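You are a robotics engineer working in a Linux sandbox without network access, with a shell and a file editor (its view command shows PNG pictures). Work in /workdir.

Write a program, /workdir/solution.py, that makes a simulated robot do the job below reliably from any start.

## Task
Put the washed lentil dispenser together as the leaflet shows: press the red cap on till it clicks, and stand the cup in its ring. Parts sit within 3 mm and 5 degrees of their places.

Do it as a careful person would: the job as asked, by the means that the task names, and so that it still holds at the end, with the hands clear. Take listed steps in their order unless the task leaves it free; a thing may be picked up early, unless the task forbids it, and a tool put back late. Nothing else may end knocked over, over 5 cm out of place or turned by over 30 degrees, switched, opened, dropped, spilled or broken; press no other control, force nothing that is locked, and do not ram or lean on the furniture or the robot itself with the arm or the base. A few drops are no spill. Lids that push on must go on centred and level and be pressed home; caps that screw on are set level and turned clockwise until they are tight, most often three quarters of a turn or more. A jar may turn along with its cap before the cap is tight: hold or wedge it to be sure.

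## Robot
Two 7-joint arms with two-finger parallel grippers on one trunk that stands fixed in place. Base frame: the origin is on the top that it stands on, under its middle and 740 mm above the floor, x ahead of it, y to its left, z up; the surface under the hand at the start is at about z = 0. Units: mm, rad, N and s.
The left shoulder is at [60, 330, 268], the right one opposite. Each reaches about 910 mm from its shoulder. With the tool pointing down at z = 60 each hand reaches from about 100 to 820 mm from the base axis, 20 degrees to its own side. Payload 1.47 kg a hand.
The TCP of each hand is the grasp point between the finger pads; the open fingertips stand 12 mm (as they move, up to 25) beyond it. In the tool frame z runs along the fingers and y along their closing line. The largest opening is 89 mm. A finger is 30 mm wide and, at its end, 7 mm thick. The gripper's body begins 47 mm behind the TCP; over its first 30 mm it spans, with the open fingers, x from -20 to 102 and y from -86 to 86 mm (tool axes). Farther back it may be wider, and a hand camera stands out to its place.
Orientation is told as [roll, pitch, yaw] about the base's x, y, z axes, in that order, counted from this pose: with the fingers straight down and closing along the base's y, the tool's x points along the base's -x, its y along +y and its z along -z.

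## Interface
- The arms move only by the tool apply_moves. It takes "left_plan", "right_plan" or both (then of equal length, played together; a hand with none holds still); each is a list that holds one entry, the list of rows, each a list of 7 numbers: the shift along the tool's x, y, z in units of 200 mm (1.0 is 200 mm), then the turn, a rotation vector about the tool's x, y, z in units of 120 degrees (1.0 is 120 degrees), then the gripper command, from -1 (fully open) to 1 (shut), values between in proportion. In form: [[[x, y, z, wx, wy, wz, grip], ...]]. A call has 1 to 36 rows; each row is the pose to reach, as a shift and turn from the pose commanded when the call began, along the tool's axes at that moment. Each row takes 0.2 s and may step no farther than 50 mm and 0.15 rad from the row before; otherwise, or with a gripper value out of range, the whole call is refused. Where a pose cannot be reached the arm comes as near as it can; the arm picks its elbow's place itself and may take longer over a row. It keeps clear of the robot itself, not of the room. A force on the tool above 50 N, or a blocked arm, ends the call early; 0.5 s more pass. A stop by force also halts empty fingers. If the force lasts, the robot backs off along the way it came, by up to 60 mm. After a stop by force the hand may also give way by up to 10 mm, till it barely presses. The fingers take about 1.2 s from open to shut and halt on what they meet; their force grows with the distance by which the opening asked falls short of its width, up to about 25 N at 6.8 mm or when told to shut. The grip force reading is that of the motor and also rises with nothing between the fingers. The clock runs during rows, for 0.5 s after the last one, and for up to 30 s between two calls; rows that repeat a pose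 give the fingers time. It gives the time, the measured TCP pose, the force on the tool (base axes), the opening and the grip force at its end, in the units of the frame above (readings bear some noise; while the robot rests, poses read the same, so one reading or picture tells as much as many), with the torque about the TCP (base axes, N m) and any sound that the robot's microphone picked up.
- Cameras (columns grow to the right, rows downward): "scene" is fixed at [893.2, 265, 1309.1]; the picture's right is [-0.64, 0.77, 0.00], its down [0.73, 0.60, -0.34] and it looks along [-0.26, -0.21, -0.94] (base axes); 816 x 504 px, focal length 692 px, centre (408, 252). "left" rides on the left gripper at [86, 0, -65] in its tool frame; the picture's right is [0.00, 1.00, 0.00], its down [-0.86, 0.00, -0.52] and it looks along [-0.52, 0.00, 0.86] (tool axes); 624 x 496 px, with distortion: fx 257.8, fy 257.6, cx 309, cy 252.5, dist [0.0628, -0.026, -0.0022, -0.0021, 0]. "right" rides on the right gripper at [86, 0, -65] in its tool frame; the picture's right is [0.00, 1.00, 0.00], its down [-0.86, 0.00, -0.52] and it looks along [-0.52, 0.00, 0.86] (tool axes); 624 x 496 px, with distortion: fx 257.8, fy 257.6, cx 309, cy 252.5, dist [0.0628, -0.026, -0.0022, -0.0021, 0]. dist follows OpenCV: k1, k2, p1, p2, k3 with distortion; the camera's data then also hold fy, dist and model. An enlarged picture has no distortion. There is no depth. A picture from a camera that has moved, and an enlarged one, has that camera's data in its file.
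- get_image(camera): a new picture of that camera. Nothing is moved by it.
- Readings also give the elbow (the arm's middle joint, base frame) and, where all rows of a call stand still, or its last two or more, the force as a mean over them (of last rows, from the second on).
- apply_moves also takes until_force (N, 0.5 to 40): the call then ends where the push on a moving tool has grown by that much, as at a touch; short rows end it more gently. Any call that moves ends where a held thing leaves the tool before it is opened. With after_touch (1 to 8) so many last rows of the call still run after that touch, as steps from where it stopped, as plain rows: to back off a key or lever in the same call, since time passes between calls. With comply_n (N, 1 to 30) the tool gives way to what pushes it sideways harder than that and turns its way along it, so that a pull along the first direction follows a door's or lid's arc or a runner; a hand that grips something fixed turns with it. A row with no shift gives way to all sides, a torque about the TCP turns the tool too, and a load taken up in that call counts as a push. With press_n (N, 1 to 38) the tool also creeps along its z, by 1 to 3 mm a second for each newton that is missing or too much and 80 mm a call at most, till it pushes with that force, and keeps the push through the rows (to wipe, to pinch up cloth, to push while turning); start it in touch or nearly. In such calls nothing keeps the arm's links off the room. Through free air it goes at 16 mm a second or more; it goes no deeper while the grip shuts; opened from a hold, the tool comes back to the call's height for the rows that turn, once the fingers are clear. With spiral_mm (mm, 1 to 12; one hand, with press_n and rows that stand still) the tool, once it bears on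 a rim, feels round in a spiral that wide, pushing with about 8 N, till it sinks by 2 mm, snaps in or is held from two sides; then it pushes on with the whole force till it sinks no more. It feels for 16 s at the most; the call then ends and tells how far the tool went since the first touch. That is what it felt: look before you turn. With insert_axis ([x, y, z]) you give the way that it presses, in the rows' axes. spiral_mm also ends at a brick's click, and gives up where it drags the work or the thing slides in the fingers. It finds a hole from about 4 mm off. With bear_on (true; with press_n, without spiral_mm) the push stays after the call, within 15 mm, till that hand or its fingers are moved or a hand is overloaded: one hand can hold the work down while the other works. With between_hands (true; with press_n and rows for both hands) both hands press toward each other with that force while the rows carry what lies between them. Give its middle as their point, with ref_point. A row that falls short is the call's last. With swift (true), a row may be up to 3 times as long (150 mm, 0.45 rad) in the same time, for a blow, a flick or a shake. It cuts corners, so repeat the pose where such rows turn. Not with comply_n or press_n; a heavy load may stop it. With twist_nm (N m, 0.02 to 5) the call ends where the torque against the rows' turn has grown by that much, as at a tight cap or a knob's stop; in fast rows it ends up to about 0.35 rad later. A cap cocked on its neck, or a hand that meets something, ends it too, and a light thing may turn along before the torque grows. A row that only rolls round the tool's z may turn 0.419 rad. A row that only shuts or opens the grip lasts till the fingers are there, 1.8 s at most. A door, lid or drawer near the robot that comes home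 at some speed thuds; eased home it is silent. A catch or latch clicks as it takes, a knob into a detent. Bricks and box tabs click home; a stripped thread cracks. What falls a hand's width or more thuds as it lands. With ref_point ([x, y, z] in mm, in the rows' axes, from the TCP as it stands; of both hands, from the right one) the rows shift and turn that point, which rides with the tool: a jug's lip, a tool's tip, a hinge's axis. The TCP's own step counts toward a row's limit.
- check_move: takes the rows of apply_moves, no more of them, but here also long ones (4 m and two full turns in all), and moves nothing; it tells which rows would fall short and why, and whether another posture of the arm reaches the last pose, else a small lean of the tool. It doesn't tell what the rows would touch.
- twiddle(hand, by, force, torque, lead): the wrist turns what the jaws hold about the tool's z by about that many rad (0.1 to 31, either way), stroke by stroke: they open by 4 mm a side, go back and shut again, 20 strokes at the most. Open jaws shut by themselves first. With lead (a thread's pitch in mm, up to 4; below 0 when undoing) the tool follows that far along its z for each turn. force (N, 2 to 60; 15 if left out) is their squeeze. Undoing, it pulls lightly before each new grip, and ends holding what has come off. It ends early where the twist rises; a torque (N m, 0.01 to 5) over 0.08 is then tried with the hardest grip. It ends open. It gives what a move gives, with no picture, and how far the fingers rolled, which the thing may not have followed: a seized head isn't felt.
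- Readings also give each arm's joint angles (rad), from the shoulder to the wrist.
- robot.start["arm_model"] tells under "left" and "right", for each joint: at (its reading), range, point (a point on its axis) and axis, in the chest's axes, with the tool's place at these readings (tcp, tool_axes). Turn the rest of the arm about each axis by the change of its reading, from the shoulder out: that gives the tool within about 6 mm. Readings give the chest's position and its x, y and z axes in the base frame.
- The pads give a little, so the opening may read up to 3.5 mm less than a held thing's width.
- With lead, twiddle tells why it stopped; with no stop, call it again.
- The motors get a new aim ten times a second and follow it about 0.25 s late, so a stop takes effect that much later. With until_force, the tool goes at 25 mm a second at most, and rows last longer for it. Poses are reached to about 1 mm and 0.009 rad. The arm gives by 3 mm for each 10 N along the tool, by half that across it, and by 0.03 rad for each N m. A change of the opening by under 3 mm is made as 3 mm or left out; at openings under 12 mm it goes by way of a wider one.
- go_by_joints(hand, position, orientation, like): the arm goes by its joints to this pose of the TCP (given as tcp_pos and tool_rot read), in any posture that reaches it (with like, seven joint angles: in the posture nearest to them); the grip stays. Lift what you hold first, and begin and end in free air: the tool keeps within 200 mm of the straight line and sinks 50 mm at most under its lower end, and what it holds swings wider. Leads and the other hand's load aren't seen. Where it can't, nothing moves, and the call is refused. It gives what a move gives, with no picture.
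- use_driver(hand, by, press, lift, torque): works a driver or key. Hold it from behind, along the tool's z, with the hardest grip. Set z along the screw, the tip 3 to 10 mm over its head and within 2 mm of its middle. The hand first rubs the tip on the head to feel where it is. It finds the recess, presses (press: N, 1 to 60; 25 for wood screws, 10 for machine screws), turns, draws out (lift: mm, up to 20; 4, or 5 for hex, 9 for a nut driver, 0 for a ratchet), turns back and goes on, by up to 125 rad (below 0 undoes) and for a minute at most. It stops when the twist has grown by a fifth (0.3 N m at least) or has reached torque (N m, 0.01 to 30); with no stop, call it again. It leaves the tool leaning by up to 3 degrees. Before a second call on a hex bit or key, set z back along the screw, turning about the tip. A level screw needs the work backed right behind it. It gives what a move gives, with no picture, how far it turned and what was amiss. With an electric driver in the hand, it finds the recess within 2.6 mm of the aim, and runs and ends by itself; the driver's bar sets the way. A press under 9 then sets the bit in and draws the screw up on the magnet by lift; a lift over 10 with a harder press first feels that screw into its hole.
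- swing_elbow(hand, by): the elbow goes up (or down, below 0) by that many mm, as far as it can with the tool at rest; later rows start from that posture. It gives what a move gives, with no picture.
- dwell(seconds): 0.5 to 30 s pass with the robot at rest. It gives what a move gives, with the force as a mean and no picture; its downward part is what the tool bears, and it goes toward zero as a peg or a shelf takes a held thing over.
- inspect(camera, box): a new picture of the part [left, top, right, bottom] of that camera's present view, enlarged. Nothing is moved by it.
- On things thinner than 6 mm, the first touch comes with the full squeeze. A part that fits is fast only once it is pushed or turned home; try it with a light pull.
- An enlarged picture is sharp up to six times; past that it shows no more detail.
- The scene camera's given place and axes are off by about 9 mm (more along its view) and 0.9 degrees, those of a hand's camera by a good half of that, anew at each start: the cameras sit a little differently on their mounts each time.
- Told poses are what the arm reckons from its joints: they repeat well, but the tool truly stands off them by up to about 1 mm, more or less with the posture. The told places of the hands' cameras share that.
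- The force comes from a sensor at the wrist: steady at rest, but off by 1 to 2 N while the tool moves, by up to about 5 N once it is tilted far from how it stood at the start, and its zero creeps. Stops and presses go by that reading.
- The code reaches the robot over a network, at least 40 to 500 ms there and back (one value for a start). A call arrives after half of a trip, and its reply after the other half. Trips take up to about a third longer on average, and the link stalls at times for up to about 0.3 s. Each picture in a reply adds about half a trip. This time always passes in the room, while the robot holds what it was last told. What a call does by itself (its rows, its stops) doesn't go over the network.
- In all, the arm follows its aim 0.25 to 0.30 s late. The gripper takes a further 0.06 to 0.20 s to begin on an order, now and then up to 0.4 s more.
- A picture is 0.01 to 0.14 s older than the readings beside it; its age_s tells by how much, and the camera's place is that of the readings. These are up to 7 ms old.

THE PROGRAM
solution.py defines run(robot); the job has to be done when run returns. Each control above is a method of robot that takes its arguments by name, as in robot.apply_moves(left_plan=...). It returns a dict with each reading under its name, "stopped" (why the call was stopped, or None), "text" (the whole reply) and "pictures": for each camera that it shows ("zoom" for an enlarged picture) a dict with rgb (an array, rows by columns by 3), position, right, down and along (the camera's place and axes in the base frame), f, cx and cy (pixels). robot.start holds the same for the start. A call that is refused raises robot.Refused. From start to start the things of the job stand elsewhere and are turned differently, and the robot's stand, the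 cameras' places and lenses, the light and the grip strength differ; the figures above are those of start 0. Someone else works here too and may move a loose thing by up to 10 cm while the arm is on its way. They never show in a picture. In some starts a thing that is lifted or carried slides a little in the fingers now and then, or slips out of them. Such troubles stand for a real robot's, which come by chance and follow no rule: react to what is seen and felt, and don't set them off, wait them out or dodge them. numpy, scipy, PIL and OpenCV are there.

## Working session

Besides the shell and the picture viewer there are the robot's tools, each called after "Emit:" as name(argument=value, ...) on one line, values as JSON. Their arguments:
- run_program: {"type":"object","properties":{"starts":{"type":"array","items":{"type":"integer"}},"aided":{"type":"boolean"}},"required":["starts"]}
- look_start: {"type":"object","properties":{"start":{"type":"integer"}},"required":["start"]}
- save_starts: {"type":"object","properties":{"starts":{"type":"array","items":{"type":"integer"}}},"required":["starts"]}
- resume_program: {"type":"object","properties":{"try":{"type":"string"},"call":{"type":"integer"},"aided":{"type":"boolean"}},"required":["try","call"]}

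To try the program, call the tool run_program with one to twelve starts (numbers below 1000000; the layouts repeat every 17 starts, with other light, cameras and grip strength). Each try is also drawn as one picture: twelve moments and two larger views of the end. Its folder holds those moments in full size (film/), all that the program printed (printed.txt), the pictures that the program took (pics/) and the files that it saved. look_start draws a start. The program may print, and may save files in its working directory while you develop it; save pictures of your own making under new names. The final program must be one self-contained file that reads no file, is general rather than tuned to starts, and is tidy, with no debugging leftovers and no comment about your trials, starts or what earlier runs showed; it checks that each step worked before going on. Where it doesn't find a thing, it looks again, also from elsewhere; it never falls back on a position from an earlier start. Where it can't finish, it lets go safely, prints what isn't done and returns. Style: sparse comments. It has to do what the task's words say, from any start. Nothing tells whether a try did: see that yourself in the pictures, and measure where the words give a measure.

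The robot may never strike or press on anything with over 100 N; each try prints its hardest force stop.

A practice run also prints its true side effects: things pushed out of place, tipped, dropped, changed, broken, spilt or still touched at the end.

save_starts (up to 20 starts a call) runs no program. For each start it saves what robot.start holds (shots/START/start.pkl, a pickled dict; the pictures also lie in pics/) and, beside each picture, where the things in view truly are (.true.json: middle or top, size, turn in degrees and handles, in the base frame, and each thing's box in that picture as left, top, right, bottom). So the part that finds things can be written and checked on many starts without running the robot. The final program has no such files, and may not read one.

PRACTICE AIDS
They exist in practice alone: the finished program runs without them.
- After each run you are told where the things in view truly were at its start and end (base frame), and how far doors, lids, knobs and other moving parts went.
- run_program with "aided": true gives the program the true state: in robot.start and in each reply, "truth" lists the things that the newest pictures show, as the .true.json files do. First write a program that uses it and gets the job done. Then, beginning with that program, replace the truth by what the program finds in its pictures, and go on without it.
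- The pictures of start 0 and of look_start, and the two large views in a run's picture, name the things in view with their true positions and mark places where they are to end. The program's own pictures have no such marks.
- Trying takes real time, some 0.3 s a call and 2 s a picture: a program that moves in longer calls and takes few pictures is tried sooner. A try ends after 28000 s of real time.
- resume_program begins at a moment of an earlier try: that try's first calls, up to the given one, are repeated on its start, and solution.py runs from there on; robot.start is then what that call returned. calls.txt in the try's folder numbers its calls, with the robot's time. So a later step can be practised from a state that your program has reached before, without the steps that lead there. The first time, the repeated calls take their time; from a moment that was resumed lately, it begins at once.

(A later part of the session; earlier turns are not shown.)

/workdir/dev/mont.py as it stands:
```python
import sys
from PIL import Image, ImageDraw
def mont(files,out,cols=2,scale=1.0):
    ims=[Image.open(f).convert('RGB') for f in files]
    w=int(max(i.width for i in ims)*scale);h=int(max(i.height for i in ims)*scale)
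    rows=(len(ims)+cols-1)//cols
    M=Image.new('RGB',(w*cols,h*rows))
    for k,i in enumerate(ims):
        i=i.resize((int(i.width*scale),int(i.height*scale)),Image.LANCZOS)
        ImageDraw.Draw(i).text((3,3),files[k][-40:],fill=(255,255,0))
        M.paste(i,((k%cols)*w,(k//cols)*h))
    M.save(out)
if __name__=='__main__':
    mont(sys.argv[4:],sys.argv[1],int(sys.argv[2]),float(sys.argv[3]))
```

Emit:
run_program(starts=[42,45,46,47,48,49,50,55,56], aided=true)

```text
start 42: the program ran to its end; ended at 1144 s after 742 calls; force stops 0; side effects: none; picture: runs/039_start42/film.png
truly, at the start (base frame, mm): dispenser stand middle [542.0, 36.0, 52.0], turned 42.0 degrees; drip tray middle [626.0, -438.0, 17.0], turned 48.0 degrees; wheel housing middle [466.0, 237.0, 49.0], turned 98.0 degrees; paddle wheel middle [452.0, 336.0, 39.0], turned 8.0 degrees; knob axle middle [538.0, 326.0, 28.0], turned 101.0 degrees; lentil hopper middle [369.0, -361.0, 52.0], turned 18.0 degrees; stone sieve middle [428.0, -210.0, 20.0], turned 50.0 degrees; hopper lid middle [648.0, -284.0, 24.0], turned 144.0 degrees; portion cup middle [698.0, 301.0, 25.0], turned -53.0 degrees; axle cap middle [595.0, 247.0, 20.0], turned -171.0 degrees; dispenser leaflet middle [185.0, -27.0, 133.0], turned 93.0 degrees; wheel board middle [523.0, 326.0, 20.0], turned 98.0 degrees; hopper board middle [525.0, -263.0, 5.0], turned 86.0 degrees
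truly, at the end (base frame, mm): dispenser stand middle [542.0, 36.0, 52.0], turned 42.0 degrees; drip tray middle [548.0, 29.0, 25.0], turned 42.0 degrees; wheel housing middle [540.0, 38.0, 129.0], turned 43.0 degrees; paddle wheel middle [539.0, 38.0, 137.0], turned 133.0 degrees; knob axle middle [543.0, 41.0, 136.0], turned 134.0 degrees; lentil hopper middle [539.0, 37.0, 205.0], turned -137.0 degrees; hopper lid middle [540.0, 36.0, 263.0], turned 42.0 degrees; portion cup middle [557.0, 18.0, 43.0], turned 42.0 degrees; axle cap middle [511.0, 13.0, 136.0], turned -48.0 degrees; teal t-shirt middle [287.0, -554.0, 40.0], its own corners (two of the hem, then the upper outer ends) [[226.0, -580.0, 5.0], [277.0, -533.0, 5.0], [394.0, -566.0, 5.0], [311.0, -594.0, 5.0]], the middle of its top edge [303.0, -573.0, 83.0], 17% lying open; clothes basket middle [305.0, -542.0, 45.0], turned 90.0 degrees; wheel board middle [523.0, 326.0, 20.0], turned 98.0 degrees; hopper board middle [525.0, -263.0, 5.0], turned 86.0 degrees
96 0 Setback: the right hand fell short: stopped in row 6 (right hand): the held thing left the
225 1 Setback: the left hand fell short: stopped in row 5 (left hand): the held thing left the t
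742 9 The dispenser is put together.
calls 742 clock 1144.2 cpu 176

start 45: the program ran to its end; ended at 788 s after 598 calls; force stops 0; side effects: none; picture: runs/039_start45/film.png
truly, at the start (base frame, mm): dispenser stand middle [461.0, -77.0, 52.0], turned -144.0 degrees; drip tray middle [606.0, -497.0, 20.0], turned 46.0 degrees; wheel housing middle [449.0, 167.0, 49.0], turned -145.0 degrees; paddle wheel middle [459.0, 248.0, 39.0], turned -3.0 degrees; knob axle middle [542.0, 222.0, 28.0], turned 88.0 degrees; lentil hopper middle [367.0, -323.0, 53.0], turned 19.0 degrees; stone sieve middle [651.0, -326.0, 20.0], turned 57.0 degrees; hopper lid middle [661.0, -136.0, 15.0], turned -55.0 degrees; portion cup middle [666.0, 308.0, 36.0], turned -125.0 degrees; axle cap middle [582.0, 134.0, 20.0], turned 178.0 degrees; wheel board middle [527.0, 225.0, 20.0], turned 87.0 degrees; dispenser leaflet middle [182.0, -42.0, 133.0], turned 84.0 degrees; hopper board middle [525.0, -360.0, 5.0], turned 90.0 degrees
truly, at the end (base frame, mm): dispenser stand middle [461.0, -77.0, 52.0], turned -144.0 degrees; drip tray middle [455.0, -70.0, 25.0], turned -144.0 degrees; wheel housing middle [462.0, -79.0, 129.0], turned -144.0 degrees; paddle wheel middle [462.0, -78.0, 137.0], turned -54.0 degrees; knob axle middle [458.0, -82.0, 136.0], turned -53.0 degrees; lentil hopper middle [462.0, -79.0, 205.0], turned -144.0 degrees; stone sieve middle [461.0, -79.0, 244.0], turned 35.0 degrees; hopper lid middle [461.0, -79.0, 263.0], turned -145.0 degrees; portion cup middle [448.0, -59.0, 43.0], turned -144.0 degrees; axle cap middle [492.0, -57.0, 136.0], turned 125.0 degrees; hopper board middle [525.0, -360.0, 5.0], turned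 90.0 degrees; wheel board middle [527.0, 225.0, 20.0], turned 87.0 degrees
380 5 Setback: the hopper has slid in the fingers.
598 9 The dispenser is put together.
calls 598 clock 788.1 cpu 124

start 46: the program ran to its end; ended at 1207 s after 763 calls; force stops 0; side effects: none; picture: runs/039_start46/film.png
truly, at the start (base frame, mm): dispenser stand middle [529.0, -8.0, 52.0], turned 57.0 degrees; drip tray middle [636.0, -395.0, 20.0], turned -58.0 degrees; wheel housing middle [450.0, 189.0, 49.0], turned 90.0 degrees; paddle wheel middle [451.0, 289.0, 39.0], turned 0.0 degrees; knob axle middle [535.0, 266.0, 28.0], turned 93.0 degrees; lentil hopper middle [452.0, -410.0, 55.0], turned -19.0 degrees; stone sieve middle [395.0, -239.0, 20.0], turned -138.0 degrees; hopper lid middle [566.0, -204.0, 24.0], turned -50.0 degrees; portion cup middle [544.0, 463.0, 25.0], turned 83.0 degrees; axle cap middle [579.0, 179.0, 20.0], turned -180.0 degrees; dispenser leaflet middle [185.0, -50.0, 133.0], turned 95.0 degrees; hopper board middle [507.0, -308.0, 5.0], turned 86.0 degrees
truly, at the end (base frame, mm): dispenser stand middle [529.0, -8.0, 52.0], turned 57.0 degrees; drip tray middle [537.0, -13.0, 25.0], turned 56.0 degrees; wheel housing middle [527.0, -7.0, 129.0], turned 57.0 degrees; paddle wheel middle [527.0, -8.0, 137.0], turned -32.0 degrees; knob axle middle [530.0, -4.0, 136.0], turned -34.0 degrees; lentil hopper middle [527.0, -7.0, 205.0], turned 57.0 degrees; stone sieve middle [527.0, -7.0, 244.0], turned -123.0 degrees; hopper lid middle [526.0, -7.0, 263.0], turned 57.0 degrees; portion cup middle [547.0, -20.0, 43.0], turned 58.0 degrees; axle cap middle [507.0, -39.0, 136.0], turned -33.0 degrees; hopper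 board middle [507.0, -308.0, 5.0], turned 86.0 degrees; wheel board middle [519.0, 268.0, 20.0], turned 90.0 degrees; teal t-shirt middle [287.0, -604.0, 40.0], its own corners (two of the hem, then the upper outer ends) [[226.0, -630.0, 5.0], [277.0, -583.0, 5.0], [393.0, -616.0, 5.0], [311.0, -644.0, 5.0]], the middle of its top edge [302.0, -623.0, 83.0], 17% lying open
87 0 Setback: the right hand fell short: None.
265 3 Setback: the axle is not home.
664 8 Setback: the cup is not where it should be.
763 9 The dispenser is put together.
calls 763 clock 1206.6 cpu 202

start 47: the program ran to its end; ended at 1065 s after 620 calls; force stops 0; side effects: none; picture: runs/039_start47/film.png
truly, at the start (base frame, mm): dispenser stand middle [439.0, 47.0, 52.0], turned -160.0 degrees; drip tray middle [628.0, -20.0, 11.0], turned -118.0 degrees; wheel housing middle [462.0, 232.0, 49.0], turned 93.0 degrees; paddle wheel middle [458.0, 331.0, 39.0], turned 3.0 degrees; knob axle middle [543.0, 313.0, 28.0], turned 93.0 degrees; lentil hopper middle [468.0, -362.0, 55.0], turned 11.0 degrees; stone sieve middle [403.0, -214.0, 20.0], turned 91.0 degrees; hopper lid middle [602.0, -292.0, 24.0], turned -68.0 degrees; portion cup middle [650.0, 347.0, 34.0], turned -114.0 degrees; axle cap middle [592.0, 229.0, 20.0], turned -177.0 degrees; wheel board middle [528.0, 315.0, 20.0], turned 93.0 degrees; dispenser leaflet middle [205.0, -23.0, 133.0], turned 88.0 degrees; hopper board middle [525.0, -260.0, 5.0], turned 90.0 degrees
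truly, at the end (base frame, mm): dispenser stand middle [439.0, 47.0, 52.0], turned -160.0 degrees; drip tray middle [437.0, 55.0, 25.0], turned -160.0 degrees; wheel housing middle [441.0, 45.0, 129.0], turned 20.0 degrees; paddle wheel middle [441.0, 44.0, 137.0], turned 110.0 degrees; knob axle middle [436.0, 43.0, 136.0], turned 109.0 degrees; lentil hopper middle [441.0, 45.0, 205.0], turned -160.0 degrees; stone sieve middle [441.0, 45.0, 244.0], turned 19.0 degrees; hopper lid middle [440.0, 44.0, 263.0], turned 19.0 degrees; portion cup middle [430.0, 68.0, 43.0], turned -160.0 degrees; axle cap middle [476.0, 57.0, 136.0], turned 110.0 degrees; teal t-shirt middle [287.0, -554.0, 40.0], its own corners (two of the hem, then the upper outer ends) [[226.0, -580.0, 5.0], [277.0, -533.0, 5.0], [393.0, -566.0, 5.0], [311.0, -594.0, 5.0]], the middle of its top edge [302.0, -573.0, 83.0], 17% lying open; clothes basket middle [305.0, -542.0, 45.0], turned 90.0 degrees; wheel board middle [527.0, 315.0, 20.0], turned 93.0 degrees; hopper board middle [525.0, -260.0, 5.0], turned 90.0 degrees
620 9 The dispenser is put together.
calls 620 clock 1064.8 cpu 131

start 48: the program ran to its end; ended at 1548 s after 1065 calls; force stops 0; side effects: none; picture: runs/039_start48/film.png
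truly, at the start (base frame, mm): dispenser stand middle [498.0, 34.0, 52.0], turned 60.0 degrees; drip tray middle [655.0, -331.0, 20.0], turned 4.0 degrees; wheel housing middle [446.0, 250.0, 49.0], turned 92.0 degrees; paddle wheel middle [444.0, 350.0, 39.0], turned 2.0 degrees; knob axle middle [529.0, 330.0, 28.0], turned 95.0 degrees; lentil hopper middle [521.0, -325.0, 55.0], turned 172.0 degrees; stone sieve middle [377.0, -177.0, 18.0], turned 62.0 degrees; hopper lid middle [619.0, -164.0, 24.0], turned -32.0 degrees; portion cup middle [689.0, 196.0, 25.0], turned -14.0 degrees; axle cap middle [576.0, 245.0, 20.0], turned -177.0 degrees; wheel board middle [514.0, 332.0, 20.0], turned 92.0 degrees; dispenser leaflet middle [195.0, 34.0, 133.0], turned 86.0 degrees; hopper board middle [525.0, -260.0, 5.0], turned 90.0 degrees
truly, at the end (base frame, mm): dispenser stand middle [498.0, 34.0, 52.0], turned 60.0 degrees; drip tray middle [506.0, 29.0, 25.0], turned 59.0 degrees; wheel housing middle [495.0, 35.0, 129.0], turned 60.0 degrees; paddle wheel middle [495.0, 35.0, 137.0], turned -31.0 degrees; knob axle middle [498.0, 39.0, 136.0], turned -32.0 degrees; lentil hopper middle [495.0, 35.0, 205.0], turned 60.0 degrees; hopper lid middle [496.0, 34.0, 263.0], turned -30.0 degrees; portion cup middle [517.0, 21.0, 43.0], turned 60.0 degrees; axle cap middle [476.0, 2.0, 136.0], turned 155.0 degrees; teal t-shirt middle [287.0, -554.0, 40.0], its own corners (two of the hem, then the upper outer ends) [[226.0, -580.0, 5.0], [277.0, -533.0, 5.0], [393.0, -566.0, 5.0], [311.0, -594.0, 5.0]], the middle of its top edge [302.0, -573.0, 83.0], 17% lying open; wheel board middle [508.0, 332.0, 20.0], turned 92.0 degrees; clothes basket middle [305.0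, -542.0, 45.0], turned 90.0 degrees; hopper board middle [525.0, -260.0, 5.0], turned 90.0 degrees
124 0 Setback: the tray has slid in the fingers.
169 0 Setback: the tray is not home.
409 4 Setback: the cap is not where it should be.
462 4 Setback: the cap is not where it should be.
490 4 Setback: the cap is not where it should be.
518 4 Setback: the cap is not where it should be.
708 6 Setback: the left hand fell short: stopped in row 6 (left hand): the held thing left the t
1065 9 The dispenser is put together.
calls 1065 clock 1548.2 cpu 481

start 49: the program ran to its end; ended at 949 s after 677 calls; force stops 0; side effects: none; picture: runs/039_start49/film.png
truly, at the start (base frame, mm): dispenser stand middle [449.0, 52.0, 52.0], turned -8.0 degrees; drip tray middle [639.0, -372.0, 20.0], turned -21.0 degrees; wheel housing middle [455.0, 240.0, 49.0], turned 90.0 degrees; paddle wheel middle [456.0, 340.0, 39.0], turned 0.0 degrees; knob axle middle [540.0, 318.0, 28.0], turned 93.0 degrees; lentil hopper middle [451.0, -327.0, 55.0], turned -23.0 degrees; stone sieve middle [398.0, -146.0, 17.0], turned -88.0 degrees; hopper lid middle [634.0, -146.0, 24.0], turned -140.0 degrees; portion cup middle [635.0, 77.0, 25.0], turned 107.0 degrees; axle cap middle [584.0, 231.0, 20.0], turned -179.0 degrees; hopper board middle [553.0, -269.0, 5.0], turned 91.0 degrees; wheel board middle [525.0, 320.0, 20.0], turned 90.0 degrees; clothes basket middle [305.0, -542.0, 45.0], turned 90.0 degrees; teal t-shirt middle [287.0, -554.0, 40.0], its own corners (two of the hem, then the upper outer ends) [[226.0, -580.0, 5.0], [277.0, -533.0, 5.0], [393.0, -566.0, 5.0], [311.0, -594.0, 5.0]], the middle of its top edge [302.0, -573.0, 83.0], 17% lying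 open; dispenser leaflet middle [199.0, 21.0, 133.0], turned 103.0 degrees
truly, at the end (base frame, mm): dispenser stand middle [449.0, 52.0, 52.0], turned -8.0 degrees; drip tray middle [448.0, 43.0, 25.0], turned -8.0 degrees; wheel housing middle [449.0, 54.0, 129.0], turned 172.0 degrees; paddle wheel middle [448.0, 54.0, 137.0], turned -98.0 degrees; knob axle middle [454.0, 53.0, 136.0], turned -100.0 degrees; lentil hopper middle [450.0, 55.0, 205.0], turned 172.0 degrees; stone sieve middle [450.0, 55.0, 244.0], turned 172.0 degrees; hopper lid middle [449.0, 55.0, 263.0], turned 82.0 degrees; portion cup middle [446.0, 29.0, 43.0], turned -9.0 degrees; axle cap middle [411.0, 59.0, 136.0], turned 87.0 degrees; teal t-shirt middle [287.0, -554.0, 40.0], its own corners (two of the hem, then the upper outer ends) [[226.0, -580.0, 5.0], [277.0, -533.0, 5.0], [393.0, -566.0, 5.0], [311.0, -594.0, 5.0]], the middle of its top edge [302.0, -573.0, 83.0], 17% lying open; clothes basket middle [305.0, -542.0, 45.0], turned 90.0 degrees; wheel board middle [525.0, 320.0, 20.0], turned 90.0 degrees; hopper board middle [553.0, -269.0, 5.0], turned 91.0 degrees
258 3 Setback: the axle is not home.
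677 9 The dispenser is put together.
calls 677 clock 948.8 cpu 132

start 50: the program ran to its end; ended at 825 s after 596 calls; force stops 0; side effects: none; picture: runs/039_start50/film.png
truly, at the start (base frame, mm): dispenser stand middle [464.0, 12.0, 52.0], turned -158.0 degrees; drip tray middle [555.0, -421.0, 19.0], turned -174.0 degrees; wheel housing middle [455.0, 240.0, 49.0], turned 90.0 degrees; paddle wheel middle [456.0, 340.0, 39.0], turned 0.0 degrees; knob axle middle [540.0, 318.0, 28.0], turned 94.0 degrees; lentil hopper middle [438.0, -316.0, 55.0], turned -16.0 degrees; stone sieve middle [446.0, -205.0, 20.0], turned 90.0 degrees; hopper lid middle [639.0, -160.0, 24.0], turned 76.0 degrees; portion cup middle [438.0, 444.0, 34.0], turned -113.0 degrees; axle cap middle [584.0, 231.0, 20.0], turned -179.0 degrees; wheel board middle [525.0, 320.0, 20.0], turned 90.0 degrees; dispenser leaflet middle [192.0, -26.0, 133.0], turned 87.0 degrees; hopper board middle [521.0, -274.0, 5.0], turned 90.0 degrees
truly, at the end (base frame, mm): dispenser stand middle [464.0, 12.0, 52.0], turned -158.0 degrees; drip tray middle [459.0, 21.0, 25.0], turned -158.0 degrees; wheel housing middle [465.0, 10.0, 129.0], turned 22.0 degrees; paddle wheel middle [465.0, 10.0, 137.0], turned 112.0 degrees; knob axle middle [460.0, 8.0, 137.0], turned 111.0 degrees; lentil hopper middle [464.0, 9.0, 205.0], turned 22.0 degrees; stone sieve middle [464.0, 9.0, 244.0], turned -158.0 degrees; hopper lid middle [463.0, 8.0, 263.0], turned 112.0 degrees; portion cup middle [454.0, 34.0, 43.0], turned -158.0 degrees; axle cap middle [499.0, 24.0, 136.0], turned 109.0 degrees; teal t-shirt middle [287.0, -554.0, 40.0], its own corners (two of the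 hem, then the upper outer ends) [[226.0, -580.0, 5.0], [277.0, -533.0, 5.0], [393.0, -566.0, 5.0], [311.0, -594.0, 5.0]], the middle of its top edge [302.0, -573.0, 83.0], 17% lying open; clothes basket middle [305.0, -542.0, 45.0], turned 90.0 degrees; wheel board middle [524.0, 320.0, 20.0], turned 90.0 degrees; hopper board middle [521.0, -274.0, 5.0], turned 90.0 degrees
596 9 The dispenser is put together.
calls 596 clock 824.8 cpu 121

start 55: the program ran to its end; ended at 970 s after 671 calls; force stops 0; side effects: none; picture: runs/039_start55/film.png
truly, at the start (base frame, mm): dispenser stand middle [548.0, -44.0, 52.0], turned 66.0 degrees; drip tray middle [555.0, -513.0, 19.0], turned -46.0 degrees; wheel housing middle [463.0, 149.0, 49.0], turned 89.0 degrees; paddle wheel middle [465.0, 249.0, 39.0], turned -1.0 degrees; knob axle middle [549.0, 225.0, 28.0], turned 92.0 degrees; lentil hopper middle [392.0, -452.0, 53.0], turned -76.0 degrees; stone sieve middle [428.0, -299.0, 20.0], turned -144.0 degrees; hopper lid middle [663.0, -252.0, 24.0], turned -87.0 degrees; portion cup middle [522.0, 352.0, 34.0], turned -109.0 degrees; axle cap middle [592.0, 138.0, 20.0], turned 180.0 degrees; dispenser leaflet middle [208.0, -33.0, 133.0], turned 93.0 degrees; wheel board middle [534.0, 228.0, 20.0], turned 89.0 degrees
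truly, at the end (base frame, mm): dispenser stand middle [548.0, -44.0, 52.0], turned 66.0 degrees; drip tray middle [556.0, -48.0, 25.0], turned 65.0 degrees; wheel housing middle [545.0, -44.0, 129.0], turned 66.0 degrees; paddle wheel middle [545.0, -44.0, 137.0], turned 156.0 degrees; knob axle middle [547.0, -39.0, 136.0], turned 157.0 degrees; lentil hopper middle [544.0, -44.0, 205.0], turned -114.0 degrees; stone sieve middle [544.0, -44.0, 244.0], turned -113.0 degrees; hopper lid middle [545.0, -43.0, 263.0], turned 157.0 degrees; portion cup middle [570.0, -54.0, 43.0], turned 66.0 degrees; axle cap middle [530.0, -78.0, 136.0], turned -25.0 degrees; hopper board middle [549.0, -373.0, 5.0], turned 90.0 degrees; wheel board middle [530.0, 228.0, 20.0], turned 90.0 degrees
671 9 The dispenser is put together.
calls 671 clock 969.8 cpu 173

start 56: the program ran to its end; ended at 1168 s after 683 calls; force stops 0; side effects: none; picture: runs/039_start56/film.png
truly, at the start (base frame, mm): dispenser stand middle [482.0, 11.0, 52.0], turned 87.0 degrees; drip tray middle [652.0, -218.0, 20.0], turned 18.0 degrees; wheel housing middle [448.0, 182.0, 49.0], turned 92.0 degrees; paddle wheel middle [445.0, 282.0, 39.0], turned 2.0 degrees; knob axle middle [530.0, 262.0, 28.0], turned 95.0 degrees; lentil hopper middle [373.0, -375.0, 53.0], turned 132.0 degrees; stone sieve middle [401.0, -143.0, 18.0], turned 149.0 degrees; hopper lid middle [654.0, -73.0, 15.0], turned -3.0 degrees; portion cup middle [456.0, 344.0, 34.0], turned 90.0 degrees; axle cap middle [578.0, 177.0, 20.0], turned -177.0 degrees; hopper board middle [528.0, -284.0, 5.0], turned 92.0 degrees; dispenser leaflet middle [183.0, -12.0, 133.0], turned 92.0 degrees;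 wheel board middle [515.0, 264.0, 20.0], turned 92.0 degrees
truly, at the end (base frame, mm): dispenser stand middle [482.0, 11.0, 52.0], turned 87.0 degrees; drip tray middle [492.0, 11.0, 25.0], turned 88.0 degrees; wheel housing middle [480.0, 11.0, 129.0], turned -93.0 degrees; paddle wheel middle [480.0, 11.0, 137.0], turned -3.0 degrees; knob axle middle [480.0, 17.0, 136.0], turned -4.0 degrees; lentil hopper middle [480.0, 12.0, 205.0], turned 87.0 degrees; stone sieve middle [480.0, 11.0, 244.0], turned -93.0 degrees; hopper lid middle [480.0, 11.0, 263.0], turned 177.0 degrees; portion cup middle [506.0, 10.0, 43.0], turned 87.0 degrees; axle cap middle [478.0, -25.0, 136.0], turned -8.0 degrees; wheel board middle [514.0, 264.0, 20.0], turned 93.0 degrees; hopper board middle [528.0, -284.0, 5.0], turned 92.0 degrees; teal t-shirt middle [287.0, -604.0, 40.0], its own corners (two of the hem, then the upper outer ends) [[226.0, -630.0, 5.0], [277.0, -583.0, 5.0], [393.0, -616.0, 5.0], [311.0, -644.0, 5.0]], the middle of its top edge [302.0, -623.0, 83.0], 17% lying open
147 1 Setback: the left hand fell short: stopped in row 5 (left hand): the held thing left the t
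683 9 The dispenser is put together.
calls 683 clock 1167.4 cpu 207
```

```bash
cd /workdir/runs; for d in 039_*; do echo $d; grep -E "TRUE" $d/log.txt | cut -c1-250; grep -E "confirm (lid|cup)" $d/log.txt | cut -c1-120; done
```

```text
039_start42
742 TRUE tray -0.2,-0.6,0.3 housing -0.1,0.1,0 wheel -0.9,0.8,0 axle -1,0.3,-1 cap -1.4,1,-1 hopper -1.6,0.1,0 sieve -2.2,-0.7,0.5 lid -1.5,-1.4,0 cup -0.9,-1.3,0
636 confirm lid -0.5,-0.6,-0.3|0.2,-0.5,-0.1 axis -1.3,-1
725 confirm cup -0.9,-0.7,0.2|0.2,-0.1,0.2 axis -0.9,-0.4
039_start45
598 TRUE tray 0.7,-0.6,0.3 housing 0.4,-0.5,0 wheel -0.2,-1.3,0 axle 0.3,-0.4,-1 cap 0.2,-0.7,-1 hopper 0.4,-0.5,0 sieve 1.2,-1.1,0.5 lid 1.2,-1.1,0 cup -0.1,-0.1,0
521 confirm lid 0.3,0.7,0.8|0.4,0.5,-0.2 axis 1.5,-0.5
582 confirm cup 0,0.3,0.3|0.1,0.3,-0.6 axis 0,0.6
039_start46
763 TRUE tray 0.2,-0.8,0.3 housing -0.3,-0.5,0 wheel -1.1,-1,0 axle -1.2,-1.4,-1 cap -1,-1.1,-1 hopper -0.3,-0.5,0 sieve -0.3,-0.5,0.5 lid -0.8,0.4,0 cup -0.3,0.5,0
578 confirm lid -1.2,0.2,0.8|0.4,0.5,0 axis -0.5,-3.5
617 confirm lid -1.2,0.3,0.2|-0.1,0.4,0.1 axis -0.6,0.4
746 confirm cup -0.7,0.7,0.1|0.2,0,0.7 axis -0.7,1
039_start47
620 TRUE tray -0.9,0.4,0.3 housing -1.2,-0.1,0 wheel -0.9,0.8,0 axle -0.9,0,-1 cap -1.2,0.6,-1 hopper -1.2,-0.1,0 sieve -1.2,-0.1,0.5 lid 0.1,0.5,0 cup 1.3,-0.7,0
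509 confirm lid -0.5,-0.4,0.3|0.3,-0.8,0 axis 0,-0.8
570 confirm cup -0.1,2.5,1|0.4,-0.2,0 axis -0.1,2.8
605 confirm cup 1.3,-0.8,1.1|0.6,-0.1,0.4 axis 1.3,-0.5
039_start48
1065 TRUE tray -0.3,-0.8,0.3 housing -0.6,0.4,0 wheel -0.6,0.4,0 axle -0.8,-0.2,-1 cap -1.7,0.4,-1 hopper -0.6,0.4,0 sieve -0.1,-0.5,0.5 lid -1,-1,0 cup -1.8,-0.8,0
841 confirm lid 0.5,0,-0.8|0,0.6,-0.1 axis -1.7,-1.1
883 confirm lid 1.1,1.2,-2.2|-0.7,0.2,-0.1 axis 0.3,2.8
924 confirm lid 0.3,-1.2,-2.5|-0.8,0.1,0 axis -0.5,-1.2
1016 confirm cup -0.8,2.1,0.5|0,0,-0.2 axis -0.8,2.4
1048 confirm cup -0.9,-0.4,0.1|0.2,0.1,0.7 axis -0.9,-0.1
039_start49
677 TRUE tray 0.3,-0.5,0.3 housing -0.3,-0.7,0 wheel -1.3,-0.9,0 axle -0.3,-1,-1 cap -1.6,-1.1,-1 hopper 0.6,0.4,0 sieve 0.6,0.4,0.5 lid -0.4,0.3,0 cup 0.2,-1.1,0
526 confirm lid -0.3,-0.1,0.7|-0.1,-1,-0.6 axis 2.2,-0.1
566 confirm lid 1,-0.1,0.9|-0.2,-0.9,-0.2 axis 0.6,1.5
661 confirm cup -0.1,-0.6,0|-0.2,0.3,0 axis -0.1,-0.3
039_start50
596 TRUE tray 1.3,-1.6,0.3 housing -0.2,-0.5,0 wheel -0.2,-0.5,0 axle 0.1,-0.5,0 cap 0.1,-0.7,-1 hopper 1.1,0.1,0 sieve 1.1,0.1,0.5 lid 2.4,0.6,0 cup 1,-2,0
517 confirm lid -0.5,0.3,0.4|0.6,-0.8,0.1 axis 1.5,0.9
580 confirm cup 0.3,-1.6,0.8|0.2,0.1,0.1 axis 0.3,-1.3
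039_start55
671 TRUE tray -0.4,-0.3,0.3 housing -1.2,0,0 wheel -1.2,0,0 axle -0.9,0.2,-1 cap -1.4,-0.1,-1 hopper -1.6,1,0 sieve -1.6,1,0.5 lid -0.3,0.4,0 cup -0.2,-2.1,0
566 confirm lid 0.3,-0.7,-0.4|0.1,0.2,0.3 axis -0.1,0.2
655 confirm cup -0.2,-1.8,-0.1|0.1,0,0.9 axis -0.2,-1.5
039_start56
683 TRUE tray 0.5,-1.4,0.3 housing -0.1,-0.7,0 wheel -0.1,-0.7,0 axle 0.8,-0.4,-1 cap 0.8,-0.6,-1 hopper 0.9,-0.7,0 sieve -0.1,-0.7,0.5 lid -0.1,-0.7,0 cup 0.3,-1.9,0
583 confirm lid -0.1,-0.3,1.5|0.3,-0.4,0.3 axis 0.1,-1.1
632 confirm cup -1.3,-2.7,0.1|-0.3,0.2,1 axis -1.3,-2.4
667 confirm cup -0.5,-1.2,0.1|-0.6,0.4,0.1 axis -0.5,-0.9
```

```bash
cd /workdir/dev; W=170 ./lg 039_start48 365 560 | head -150; grep -E "^(3[6-9][0-9]|4[0-9][0-9]|5[0-5][0-9]) match" /workdir/runs/039_start48/log.txt | cut -c1-150
```

```text
367 see stand  q 0.71 seen 0.15 d 0.2,-0.5,0.4|0,0,-0.1 err -0.7,-1.1,0.6 y 59.3/60 t 0.3/0
368 see housing  q 0.67 seen 0.45 d -0.8,-0.6,-0.2|0.1,-0.1,0.1 err -1.4,-0.1,0.3 y 59.6/60 t 0.3/0
368 see axle  q 0.53 seen 0.29 d 0,-0.6,-0.5|0.3,-0.2,0.2 err -1.9,-0.8,0.4 y 59.7/-30 t 0.3/90
368 confirm axle -0.1,0,0.3|0.2,-0.4,0.1 axis 26.4,0.5
368 STATE ['tray', 'housing', 'wheel', 'axle'] ('axle',)
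368 NO PLAN cap
369   move left 1 {} -> 456.9,88.2,257.7 F 1,0.3,0.4 gap 22.4 
372 see sieve  q 0.76 seen 0.74 d -0.1,-0.7,0.4|0.2,0.6,0 err -0.6,-0.7,0.4 y 62.1/62 t 9.2/9
375 see sieve  q 0.80 seen 0.74 d 0.3,0.6,-0.1|-0.2,0.2,0 err -0.3,-0.1,0.3 y 62.0/62 t 9.1/9
378 see sieve  q 0.79 seen 0.70 d -0.1,0.1,0.1|0.1,0.4,0.3 err -0.3,0,0.4 y 62.2/62 t 8.7/9
382   move left 12 {'until_force': 6} -> 339.2,-158.7,37.3 F 0.7,0.2,0.6 gap 22.4 
384 see sieve  q 0.68 seen 0.59 d 0.3,0.1,0.3|0,-0.2,-0.1 err -0.1,0.2,0.7 y 62.2/62 t 8.9/9
385   move left 1 {} -> 339,-158.9,37.5 F 0.7,0.2,0.6 gap 8.8 
389 see sieve held q 0.55 seen 0.60 d -0.1,-0.5,-0.3|0,-0.1,-0.3 err -0.6,0.2,0.3 y 61.9/62 t 8.9/9
389 slides 0.56 0.35 0.33 0.33 0.34 0.41 0.39 0.31 0.40 0.41 0.39 0.35 -> err -0.6,0.2,0.3 y 61.9/62 t 8.9/9
393 see sieve held q 0.61 seen 0.59 d -1.6,0.9,-0.9|-0.5,0.2,0.1 err -2,0.1,-0.7 y 158.3/159 t 0.4/1
395   move left 11 {'until_force': 4} -> 345.9,-94.2,35.3 F 0.6,-0.4,2.8 gap 8.8 
399   move left 1 {} -> 345.5,-93.4,36.6 F 0.4,0.3,1.2 gap 22.8 
403 PLAN cap 4.4 right cost 4.4 grip [-17.5   0.   22.7] z [ 0.  0. -1.] lean 1 DOWN None
406   move right 1 {} -> 350.1,-340,397.9 F 0.1,0.2,0 gap 36.0 
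409 see cap  q 0.08 seen 0.72 d -0.1,-0.7,0|-0.1,-0.3,0.5 err -168.5,-423.3,-0.3 y 152.6/-177 t 0.8/90
409 PRINT Setback: the cap is not where it should be.
443 PLAN cap 5.0 left cost 1.6 grip [-18.   0.  18.] z [ 0.  0. -1.] lean 1 DOWN [ 472.7 -161.7   19.9]
444   move left 1 {} -> 397.7,165,413.4 F 0.3,0.3,0.7 gap 36.0 
448 see cap  q 0.80 seen 0.72 d -1,0.9,1.3|0.2,0,0.3 err -0.9,-0.6,0.3 y 92.4/-177 t 0.6/90
451 see cap  q 0.81 seen 0.72 d 0.1,-0.1,0.4|0.1,0,-0.1 err -0.8,-0.8,0.7 y 92.3/-177 t 0.5/90
454 see cap  q 0.81 seen 0.76 d 0.1,0.3,-0.2|0,0,0.1 err -0.7,-0.4,0.5 y 92.4/-177 t 0.6/90
458   move left 12 {'until_force': 6} -> 573.6,237.9,38.3 F 1,0.1,0.5 gap 36.0 
460 see cap  q 0.81 seen 0.80 d 0,0.5,-0.1|0.1,0,0.1 err -0.7,0.1,0.4 y 92.4/-177 t 0.5/90
461   move left 1 {} -> 574.2,237.3,39.2 F 1.4,0.9,4.2 gap 32.3 
462   move left 1 {} -> 574,237.3,39.1 F 0.7,0.3,0.3 gap 36.0 
462 PRINT Setback: the cap is not where it should be.
463   move left 6 {'until_force': 12} -> 573.3,236.9,73.2 F 0.6,-0.3,0.3 gap 36.0 
473 PLAN cap 4.3 left cost 1.5 grip [-18.   0.  18.] z [ 0.  0. -1.] lean 0 DOWN [543.7 120.8  10.9]
476 see cap  q 0.80 seen 0.72 d -0.2,0.3,0.5|-0.4,0,0.1 err -0.9,-0.9,0.8 y 92.4/-177 t 0.6/90
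479 see cap  q 0.81 seen 0.72 d 0,0.4,-0.2|0,0,-0.2 err -1,-0.5,0.5 y 92.2/-177 t 0.5/90
482 see cap  q 0.80 seen 0.76 d 0.2,0.1,0|-0.1,0,0 err -0.7,-0.5,0.5 y 92.2/-177 t 0.6/90
486   move left 12 {'until_force': 6} -> 572.7,236.4,38.5 F 1,0.1,0.8 gap 36.0 
488 see cap  q 0.81 seen 0.79 d 0,0.4,-0.2|0.1,0,0.1 err -0.7,-0.1,0.4 y 92.3/-177 t 0.5/90
489   move left 1 {} -> 573.4,236.5,39 F 1.5,0.2,1.6 gap 32.3 
490   move left 1 {} -> 573.3,236.5,39 F 0.9,0.3,0.6 gap 36.0 
490 PRINT Setback: the cap is not where it should be.
491   move left 6 {'until_force': 12} -> 571.5,237.2,73 F 0.6,0.6,0.1 gap 36.0 
501 PLAN cap 4.7 left cost 1.4 grip [-18.   0.  18.] z [ 0.  0. -1.] lean 0 DOWN [449.  246.8  19.9]
504 see cap  q 0.82 seen 0.76 d 0.3,0.2,0.6|0.3,0,0.2 err -0.5,-1,1.1 y 92.4/-177 t 0.0/90
507 see cap  q 0.84 seen 0.75 d 0,-0.1,0.1|0,0,-0.1 err -0.5,-1.2,1.2 y 92.3/-177 t 0.1/90
510 see cap  q 0.86 seen 0.72 d -0.1,0,-0.5|-0.1,0,0.1 err -0.6,-1.2,0.7 y 92.4/-177 t 0.0/90
514   move left 12 {'until_force': 6} -> 572.1,235.9,38.8 F 0.7,0,0.6 gap 36.0 
516 see cap  q 0.80 seen 0.69 d -0.1,-0.3,-0.1|0,0,-0.2 err -0.7,-1.5,0.6 y 92.2/-177 t 0.0/90
517   move left 1 {} -> 572.5,235.8,39.3 F 1.9,0,0.8 gap 32.3 
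518   move left 1 {} -> 572.5,235.8,39.2 F 0.6,0.2,0.5 gap 36.0 
518 PRINT Setback: the cap is not where it should be.
519   move left 6 {'until_force': 12} -> 571,235.4,73.1 F 0.3,-0.1,0.3 gap 36.0 
529 PLAN cap 5.8 left cost 1.9 grip [-18.   0.  18.] z [ 0.  0. -1.] lean 0 DOWN [ 343.3 -218.1   10.9]
532 see cap  q 0.82 seen 0.76 d 0.1,0.3,0.5|0.3,0,0 err -0.5,-1.2,1.1 y 92.2/-177 t 0.0/90
535 see cap  q 0.84 seen 0.74 d -0.2,-0.1,-0.1|0,0,0 err -0.7,-1.3,1 y 92.1/-177 t 0.0/90
538 see cap  q 0.86 seen 0.72 d 0,0,-0.1|0,0,0.1 err -0.7,-1.3,0.9 y 92.3/-177 t 0.0/90
542   move left 12 {'until_force': 6} -> 570.2,235.3,39.2 F 1.2,0.3,1.2 gap 36.0 
544 see cap  q 0.80 seen 0.68 d 0.2,-0.4,-0.2|0,0,-0.2 err -0.5,-1.7,0.7 y 92.1/-178 t 0.0/90
545   move left 1 {} -> 571.7,234.8,43.4 F -0.1,0.1,8.7 gap 22.1 
549 see cap held q 0.82 seen 0.62 d -0.1,-0.5,-0.7|-0.2,0,-0.1 err -0.7,-0.7,-0.1 y 92.0/-179 t 0.3/90
553 see cap held q 0.87 seen 0.56 d -0.9,0.5,-2|-0.4,0.9,0 err -0.3,-0.4,0.2 y -156.7/-64 t 0.6/91
555   move left 11 {'until_force': 4} -> 360.4,-210.9,36.9 F 0.8,0,1.6 gap 21.1 stopped in row 11 (left hand): the force on the tool changed by as much as was asked; the 
556   move left 1 {} -> 360.4,-210.8,36.8 F 0.9,-0.1,1.1 gap 36.0 
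415 match cap [ 405.6 -176.7   19.7]  2 q 0.20 seen 1.36 err -178,-427.6,-5.3 y 179.6/-177 t 8.0/90
415 match cap [ 405.6 -176.7   19.7] upset 2 q 0.10 seen 1.59 err -177.4,-420.1,-7.8 y -177.7/-177 t 88.9/90
443 match cap [572. 244.  18.]  3 q 0.49 seen 2.17 err 0.1,-1.5,-1 y 92.2/-177 t 0.8/90
473 match cap [573.3 246.1  20.4]  2 q 0.79 seen 1.47 err -0.8,-1.2,0.2 y 92.3/-177 t 0.2/90
473 match cap [573.3 246.1  20.4] upset 2 q 0.24 seen 1.28 err -0.2,-0.6,-3.8 y -155.8/-177 t 84.9/90
501 match cap [572.3 245.9  20.4]  2 q 0.79 seen 1.47 err -0.8,-1.2,0.5 y 92.2/-177 t 0.2/90
501 match cap [572.3 245.9  20.4] upset 2 q 0.24 seen 1.59 err -0.7,-1.3,0.1 y -0.7/-177 t 84.5/90
529 match cap [571.3 244.5  20.6]  2 q 0.79 seen 1.47 err -0.7,-1.5,0.6 y 92.1/-177 t 0.3/90
529 match cap [571.3 244.5  20.6] upset 2 q 0.25 seen 1.28 err -0.1,-1,-3.5 y -164.0/-177 t 82.6/90
```

```bash
cd /workdir/dev; cat d_grips.py; grep -n -i -A16 "left board" b_models.py | head -80; grep -n "def fingertip" -A32 d_kin.py
```

```text
# ---------------------------------------------------------------- grips

Grip = namedtuple("Grip", "T width opening cost blind")
BACK_OFF = at(z=-85)
CAMERA = (86, 0, -65)


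def share_in_sight(name, T, width):
    eye = apply(T, CAMERA)
    points, _, visible = SHAPES[name].outline(eye)
    return (visible & ~behind(carried(T, jaw_balls(width)), points, eye)).mean()


def pinches(name, centre, closing, approach, width, reaches, leans, slides=(0,), play=18, cost=0.0):
    """Grips round one closing line: the deepest one for each lean and slide that clears the part itself."""
    found, opening = [], min(width + play, OPEN)
    balls = np.concatenate([hand_balls(width + 3)] + [hand_balls(opening) - (0, 0, back, 0) for back in (0, 12, 30)])
    for lean, slide, flip in product(leans, slides, (1, -1)):
        z = rot(closing * np.radians(lean)) @ approach
        x = np.cross(closing, z)
        for k, reach in enumerate(reaches):
            T = pose(centre + x * slide + z * (reach - fingertip(width)), np.array([flip * x, flip * closing, z]).T)
            if (SHAPES[name].distance(apply(T, balls[:, :3])) > balls[:, 3] + 0.8).all():
                blind = share_in_sight(name, T, width) < 0.16
                found.append(Grip(T, width, opening, cost + 0.25 * k + abs(lean) / 60 + abs(slide) / 40 + 3 * blind, blind))
                break
    return found


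def all_grips():
    def across(axis, degrees):
        return rot(axis * np.radians(degrees))

    leans, all_round = range(-30, 31, 10), range(-180, 180, 22)
    grips = {
        "tray": pinches("tray", (0, -50.2, 16), X, -Z, 31.5, (4.5, 2), (-10, 0, 10, 20, 30), (-7, 0)),
        "housing": pinches("housing", (0, 0, 68), X, -Z, 54, (12,), leans)
        + pinches("housing", (0, 0, 68), Y, -Z, 70, (12,), leans, cost=0.3),
        "wheel": pinches("wheel", (0, 0, 21), Y, -Z, 2.6, (9, 6), (0, -8, 8), play=14)
        + pinches("wheel", (0, 0, 19), Y, -Z, 2.6, (6, 3), (-90, -65, -45, 45, 65, 90), play=14, cost=1)
        + pinches("wheel", (0, 0, 0), X, -Z, 46, (7,), (0, 22, 45, 68), cost=2),
        "axle": [],
        "cap": pinches("cap", (-9, 0, 0), Y, -Z, 22, (2.3,), (0,), (8.5,), play=14, cost=0.6)
        + pinches("cap", (-10, 0, 0), Y, -Z, 22, (7,), (0, -10, -20), (8, 10), play=14)
        + pinches("cap", (-9, 0, 0), Y, -Z, 22, (5, 2), all_round, (-10, 0, 10), play=14, cost=2)
        + pinches("cap", (-5, 0, 0), Y, -Z, 22, (2,), (40, 45, 50), play=14, cost=2.5)
        + pinches("cap", (-9, 0, 0), X, -Z, 18, (6,), (0,), play=14, cost=0.5),
        "hopper": pinches("hopper", (40.6, 0, 80), X, -Z, 2.7, (12, 8), range(-60, 61, 15))
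        + pinches("hopper", (0, 40.6, 80), Y, -Z, 2.7, (12, 8), range(-60, 61, 15)),
        "sieve": pinches("sieve", (39.6, 0, 16), X, -Z, 8.8, (6, 3), leans, play=14)
        + pinches("sieve", (0, 39.6, 16), Y, -Z, 8.8, (6, 3), leans, play=14),
        "lid": [],
        "cup": pinches("cup", (0, -60, 39), X, -Z, 4.5, (9,), range(-30, 76, 15))
        + pinches("cup", (0, -68, 41), X, -Z, 4.5, (5,), range(15, 36, 5), cost=0.3)
        + pinches("cup", (0, -75, 39), X, -Z, 4.5, (14,), range(10, 21, 5), cost=0.3),
    }
    for closing, width in ((X, 54), (Y, 70)):
        grips["housing"] += pinches("housing", (0, 0, 47), closing, -Z, width, (8, 0, -8), all_round, cost=1.5)
    for roll in range(-30, 46, 15):
        R = across(X, roll)
        grips["axle"] += pinches("axle", (11, 0, 0), R @ Y, -R @ Z, 38, (8, 5), (0,), (-6,), cost=abs(roll) / 60)
        grips["axle"] += pinches("axle", (11, 0, 0), R @ Y, -R @ Z, 38, (5,), (-10, 10, 20, 30), (-7, -10), cost=0.3)
        grips["axle"] += pinches("axle", (11, 0, 0), R @ Y, -R @ Z, 38, (6,), (60, 90, -45), cost=1.5)
        grips["lid"] += pinches("lid", (0, 0, 21), across(Z, roll) @ X, -Z, 24, (8, 5, 2), leans)
    for yaw in range(0, 180, 30):
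        for height in (34, 14):
            grips["cup"] += pinches("cup", (0, 0, height), across(Z, yaw) @ X, -Z, 50, (8,), all_round, cost=0.8)
    return {name: wide + [grip._replace(opening=grip.width + 7, cost=grip.cost + 1) for grip in wide if grip.cost < 1]
            for name, wide in grips.items()}
267:    "left board": board_shape(), "right board": board_shape(),
268-    "wheel rest": blocks_shape((19, 24, -13, 13, -31, 0), (-24, -19, -13, 13, -31, 0)),
269-    "axle rest": blocks_shape((2, 20, -22, 22, -19, -11), (-45, -35, -9, 9, -19, 2)),
270-    "cap rest": blocks_shape((-17, -1, -16.5, 16.5, -11, -3.3)),
271-    "room": blocks_shape((-400, 450, 640, 900, 0, 600), (-200, 40, -70, 70, 0, 900)),
272-    "unseen": blocks_shape((100, 800, -800, 640, 0, 115), (110, 200, -260, 260, 0, 270)),
273-}
274-
275-# How a thing is searched for: its colour, the width and height of that patch, how far the patch may lie from its
276-# middle, its usual and its upset attitudes, the yaws that look different, and its tilt on a board's edge.
277-Kind = namedtuple("Kind", "colour patch height span usual upset yaws tip sure", defaults=[0.42])
278-LEVEL, OVER = np.eye(4), turn(X, 180)
279-KINDS = {
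280-    "stand": Kind("green", 170, 13, 70, [LEVEL], [], 360, 0),
281-    "leaflet": Kind("white", 300, 130, 110, [turn(Z, 50)], [], 80, 0),
282-    "basket": Kind("green", 130, 60, 110, [LEVEL], [], 180, 0),
283-    "sieve": Kind("orange", 85, 22, 24, [LEVEL], [OVER, turn(X, 95), turn(Y, 95)], 180, 8),
--
292:    "left board": Kind("grey", 270, 9, 70, [LEVEL], [], 180, 0, 0.3),
293-    "right board": Kind("grey", 270, 9, 70, [LEVEL], [], 180, 0, 0.3),
294-}
295-
296-# Each part, in the leaflet's order: what it sits on, where, and the turns that leave it the same.
297-Seat = namedtuple("Seat", "mate T turns")
298-SEATS = {
299-    "tray": Seat("stand", at(0, -8.5, 14), [LEVEL]),
300-    "housing": Seat("stand", at(0, 2.7, 89), spins(Z, 2)),
301-    "wheel": Seat("housing", at(z=48), [a @ b for a, b in product(spins(X, 4), spins(Z, 2))]),
302-    "axle": Seat("housing", at(27.3, 0, 48), spins(X, 4)),
303-    "cap": Seat("housing", at(-28, 0, 48), spins(X, 24)),
304-    "hopper": Seat("housing", at(z=70), spins(Z, 2)),
305-    "sieve": Seat("hopper", at(z=74), spins(Z, 2)),
306-    "lid": Seat("sieve", at(z=15), spins(Z, 4)),
307-    "cup": Seat("stand", at(0, 3, 18), [LEVEL]),
308-}
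8:def fingertip(gap):
9-    """How far the fingertips stand beyond the TCP."""
10-    return np.sqrt(55 ** 2 - (gap / 2 - 8.9) ** 2) - 30
11-
12-
13-def mirrored(balls):
14-    return np.array(balls + [(x, -y, z, r) for x, y, z, r in balls], float)
15-
16-
17-def finger_balls(gap):
18-    """The fingers as balls (x, y, z, radius) in the tool frame."""
19-    tip, half = fingertip(gap), gap / 2
20-    balls = [(x, half + 3.5, tip - back, 3.5) for x in np.linspace(-11.5, 11.5, 5) for back in (3.5, 10.5)]
21-    balls += [(x, half + 6.5, tip - back, 6.5) for x in (-8.5, 0, 8.5) for back in (21, 32)]
22-    return mirrored(balls + [(0, half + 15, tip - 46, 16)])
23-
24-
25-def hand_balls(gap, margin=0, finger_margin=0):
26-    sides = [(0, gap / 2 + 25, fingertip(gap) - 63, 19), (0, 33, -69, 24), (0, 26, -97, 33), (0, 17, -128, 41),
27-             (0, 42, -162, 24)]
28-    middle = [(0, 0, -69, 24), (0, 0, -162, 45), (-40, 0, -102, 29), (86, 0, -65, 27), (62, 0, -103, 22),
29-              (0, 0, -205, 50), (0, 0, -255, 52)]
30-    return np.r_[finger_balls(gap) + (0, 0, 0, finger_margin), np.r_[mirrored(sides), middle] + (0, 0, 0, margin)]
31-
32-
33-def jaw_balls(gap):
34-    """What the hand's camera sees of the hand."""
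35-    balls = hand_balls(gap)
36-    return balls[(balls[:, 2] > -70) & (balls[:, 0] < 50)]
37-
38-
39-@cache
40-def spread_points(name):
```

```bash
cd /workdir/runs/039_start48; ls pics | head -5; ls pics | grep -E "^0?(448|454|460|544)"; python /workdir/dev/mont.py /tmp/m.jpg 2 1 o0448.jpg o0454.jpg o0460.jpg o0544.jpg; grep -E "match cap" log.txt | head -8 | cut -c1-150
```

```text
000_left.json
000_left.png
000_right.json
000_right.png
000_scene.json
544_zoom.json
544_zoom.png
64 match cap [ 400. -176.   18.]  4 q 0.43 seen 1.62 err -170.4,-421.7,-0.3 y 152.1/-177 t 0.5/90
415 match cap [ 405.6 -176.7   19.7]  2 q 0.20 seen 1.36 err -178,-427.6,-5.3 y 179.6/-177 t 8.0/90
415 match cap [ 405.6 -176.7   19.7] upset 2 q 0.10 seen 1.59 err -177.4,-420.1,-7.8 y -177.7/-177 t 88.9/90
443 match cap [572. 244.  18.]  3 q 0.49 seen 2.17 err 0.1,-1.5,-1 y 92.2/-177 t 0.8/90
473 match cap [573.3 246.1  20.4]  2 q 0.79 seen 1.47 err -0.8,-1.2,0.2 y 92.3/-177 t 0.2/90
473 match cap [573.3 246.1  20.4] upset 2 q 0.24 seen 1.28 err -0.2,-0.6,-3.8 y -155.8/-177 t 84.9/90
501 match cap [572.3 245.9  20.4]  2 q 0.79 seen 1.47 err -0.8,-1.2,0.5 y 92.2/-177 t 0.2/90
501 match cap [572.3 245.9  20.4] upset 2 q 0.24 seen 1.59 err -0.7,-1.3,0.1 y -0.7/-177 t 84.5/90
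```

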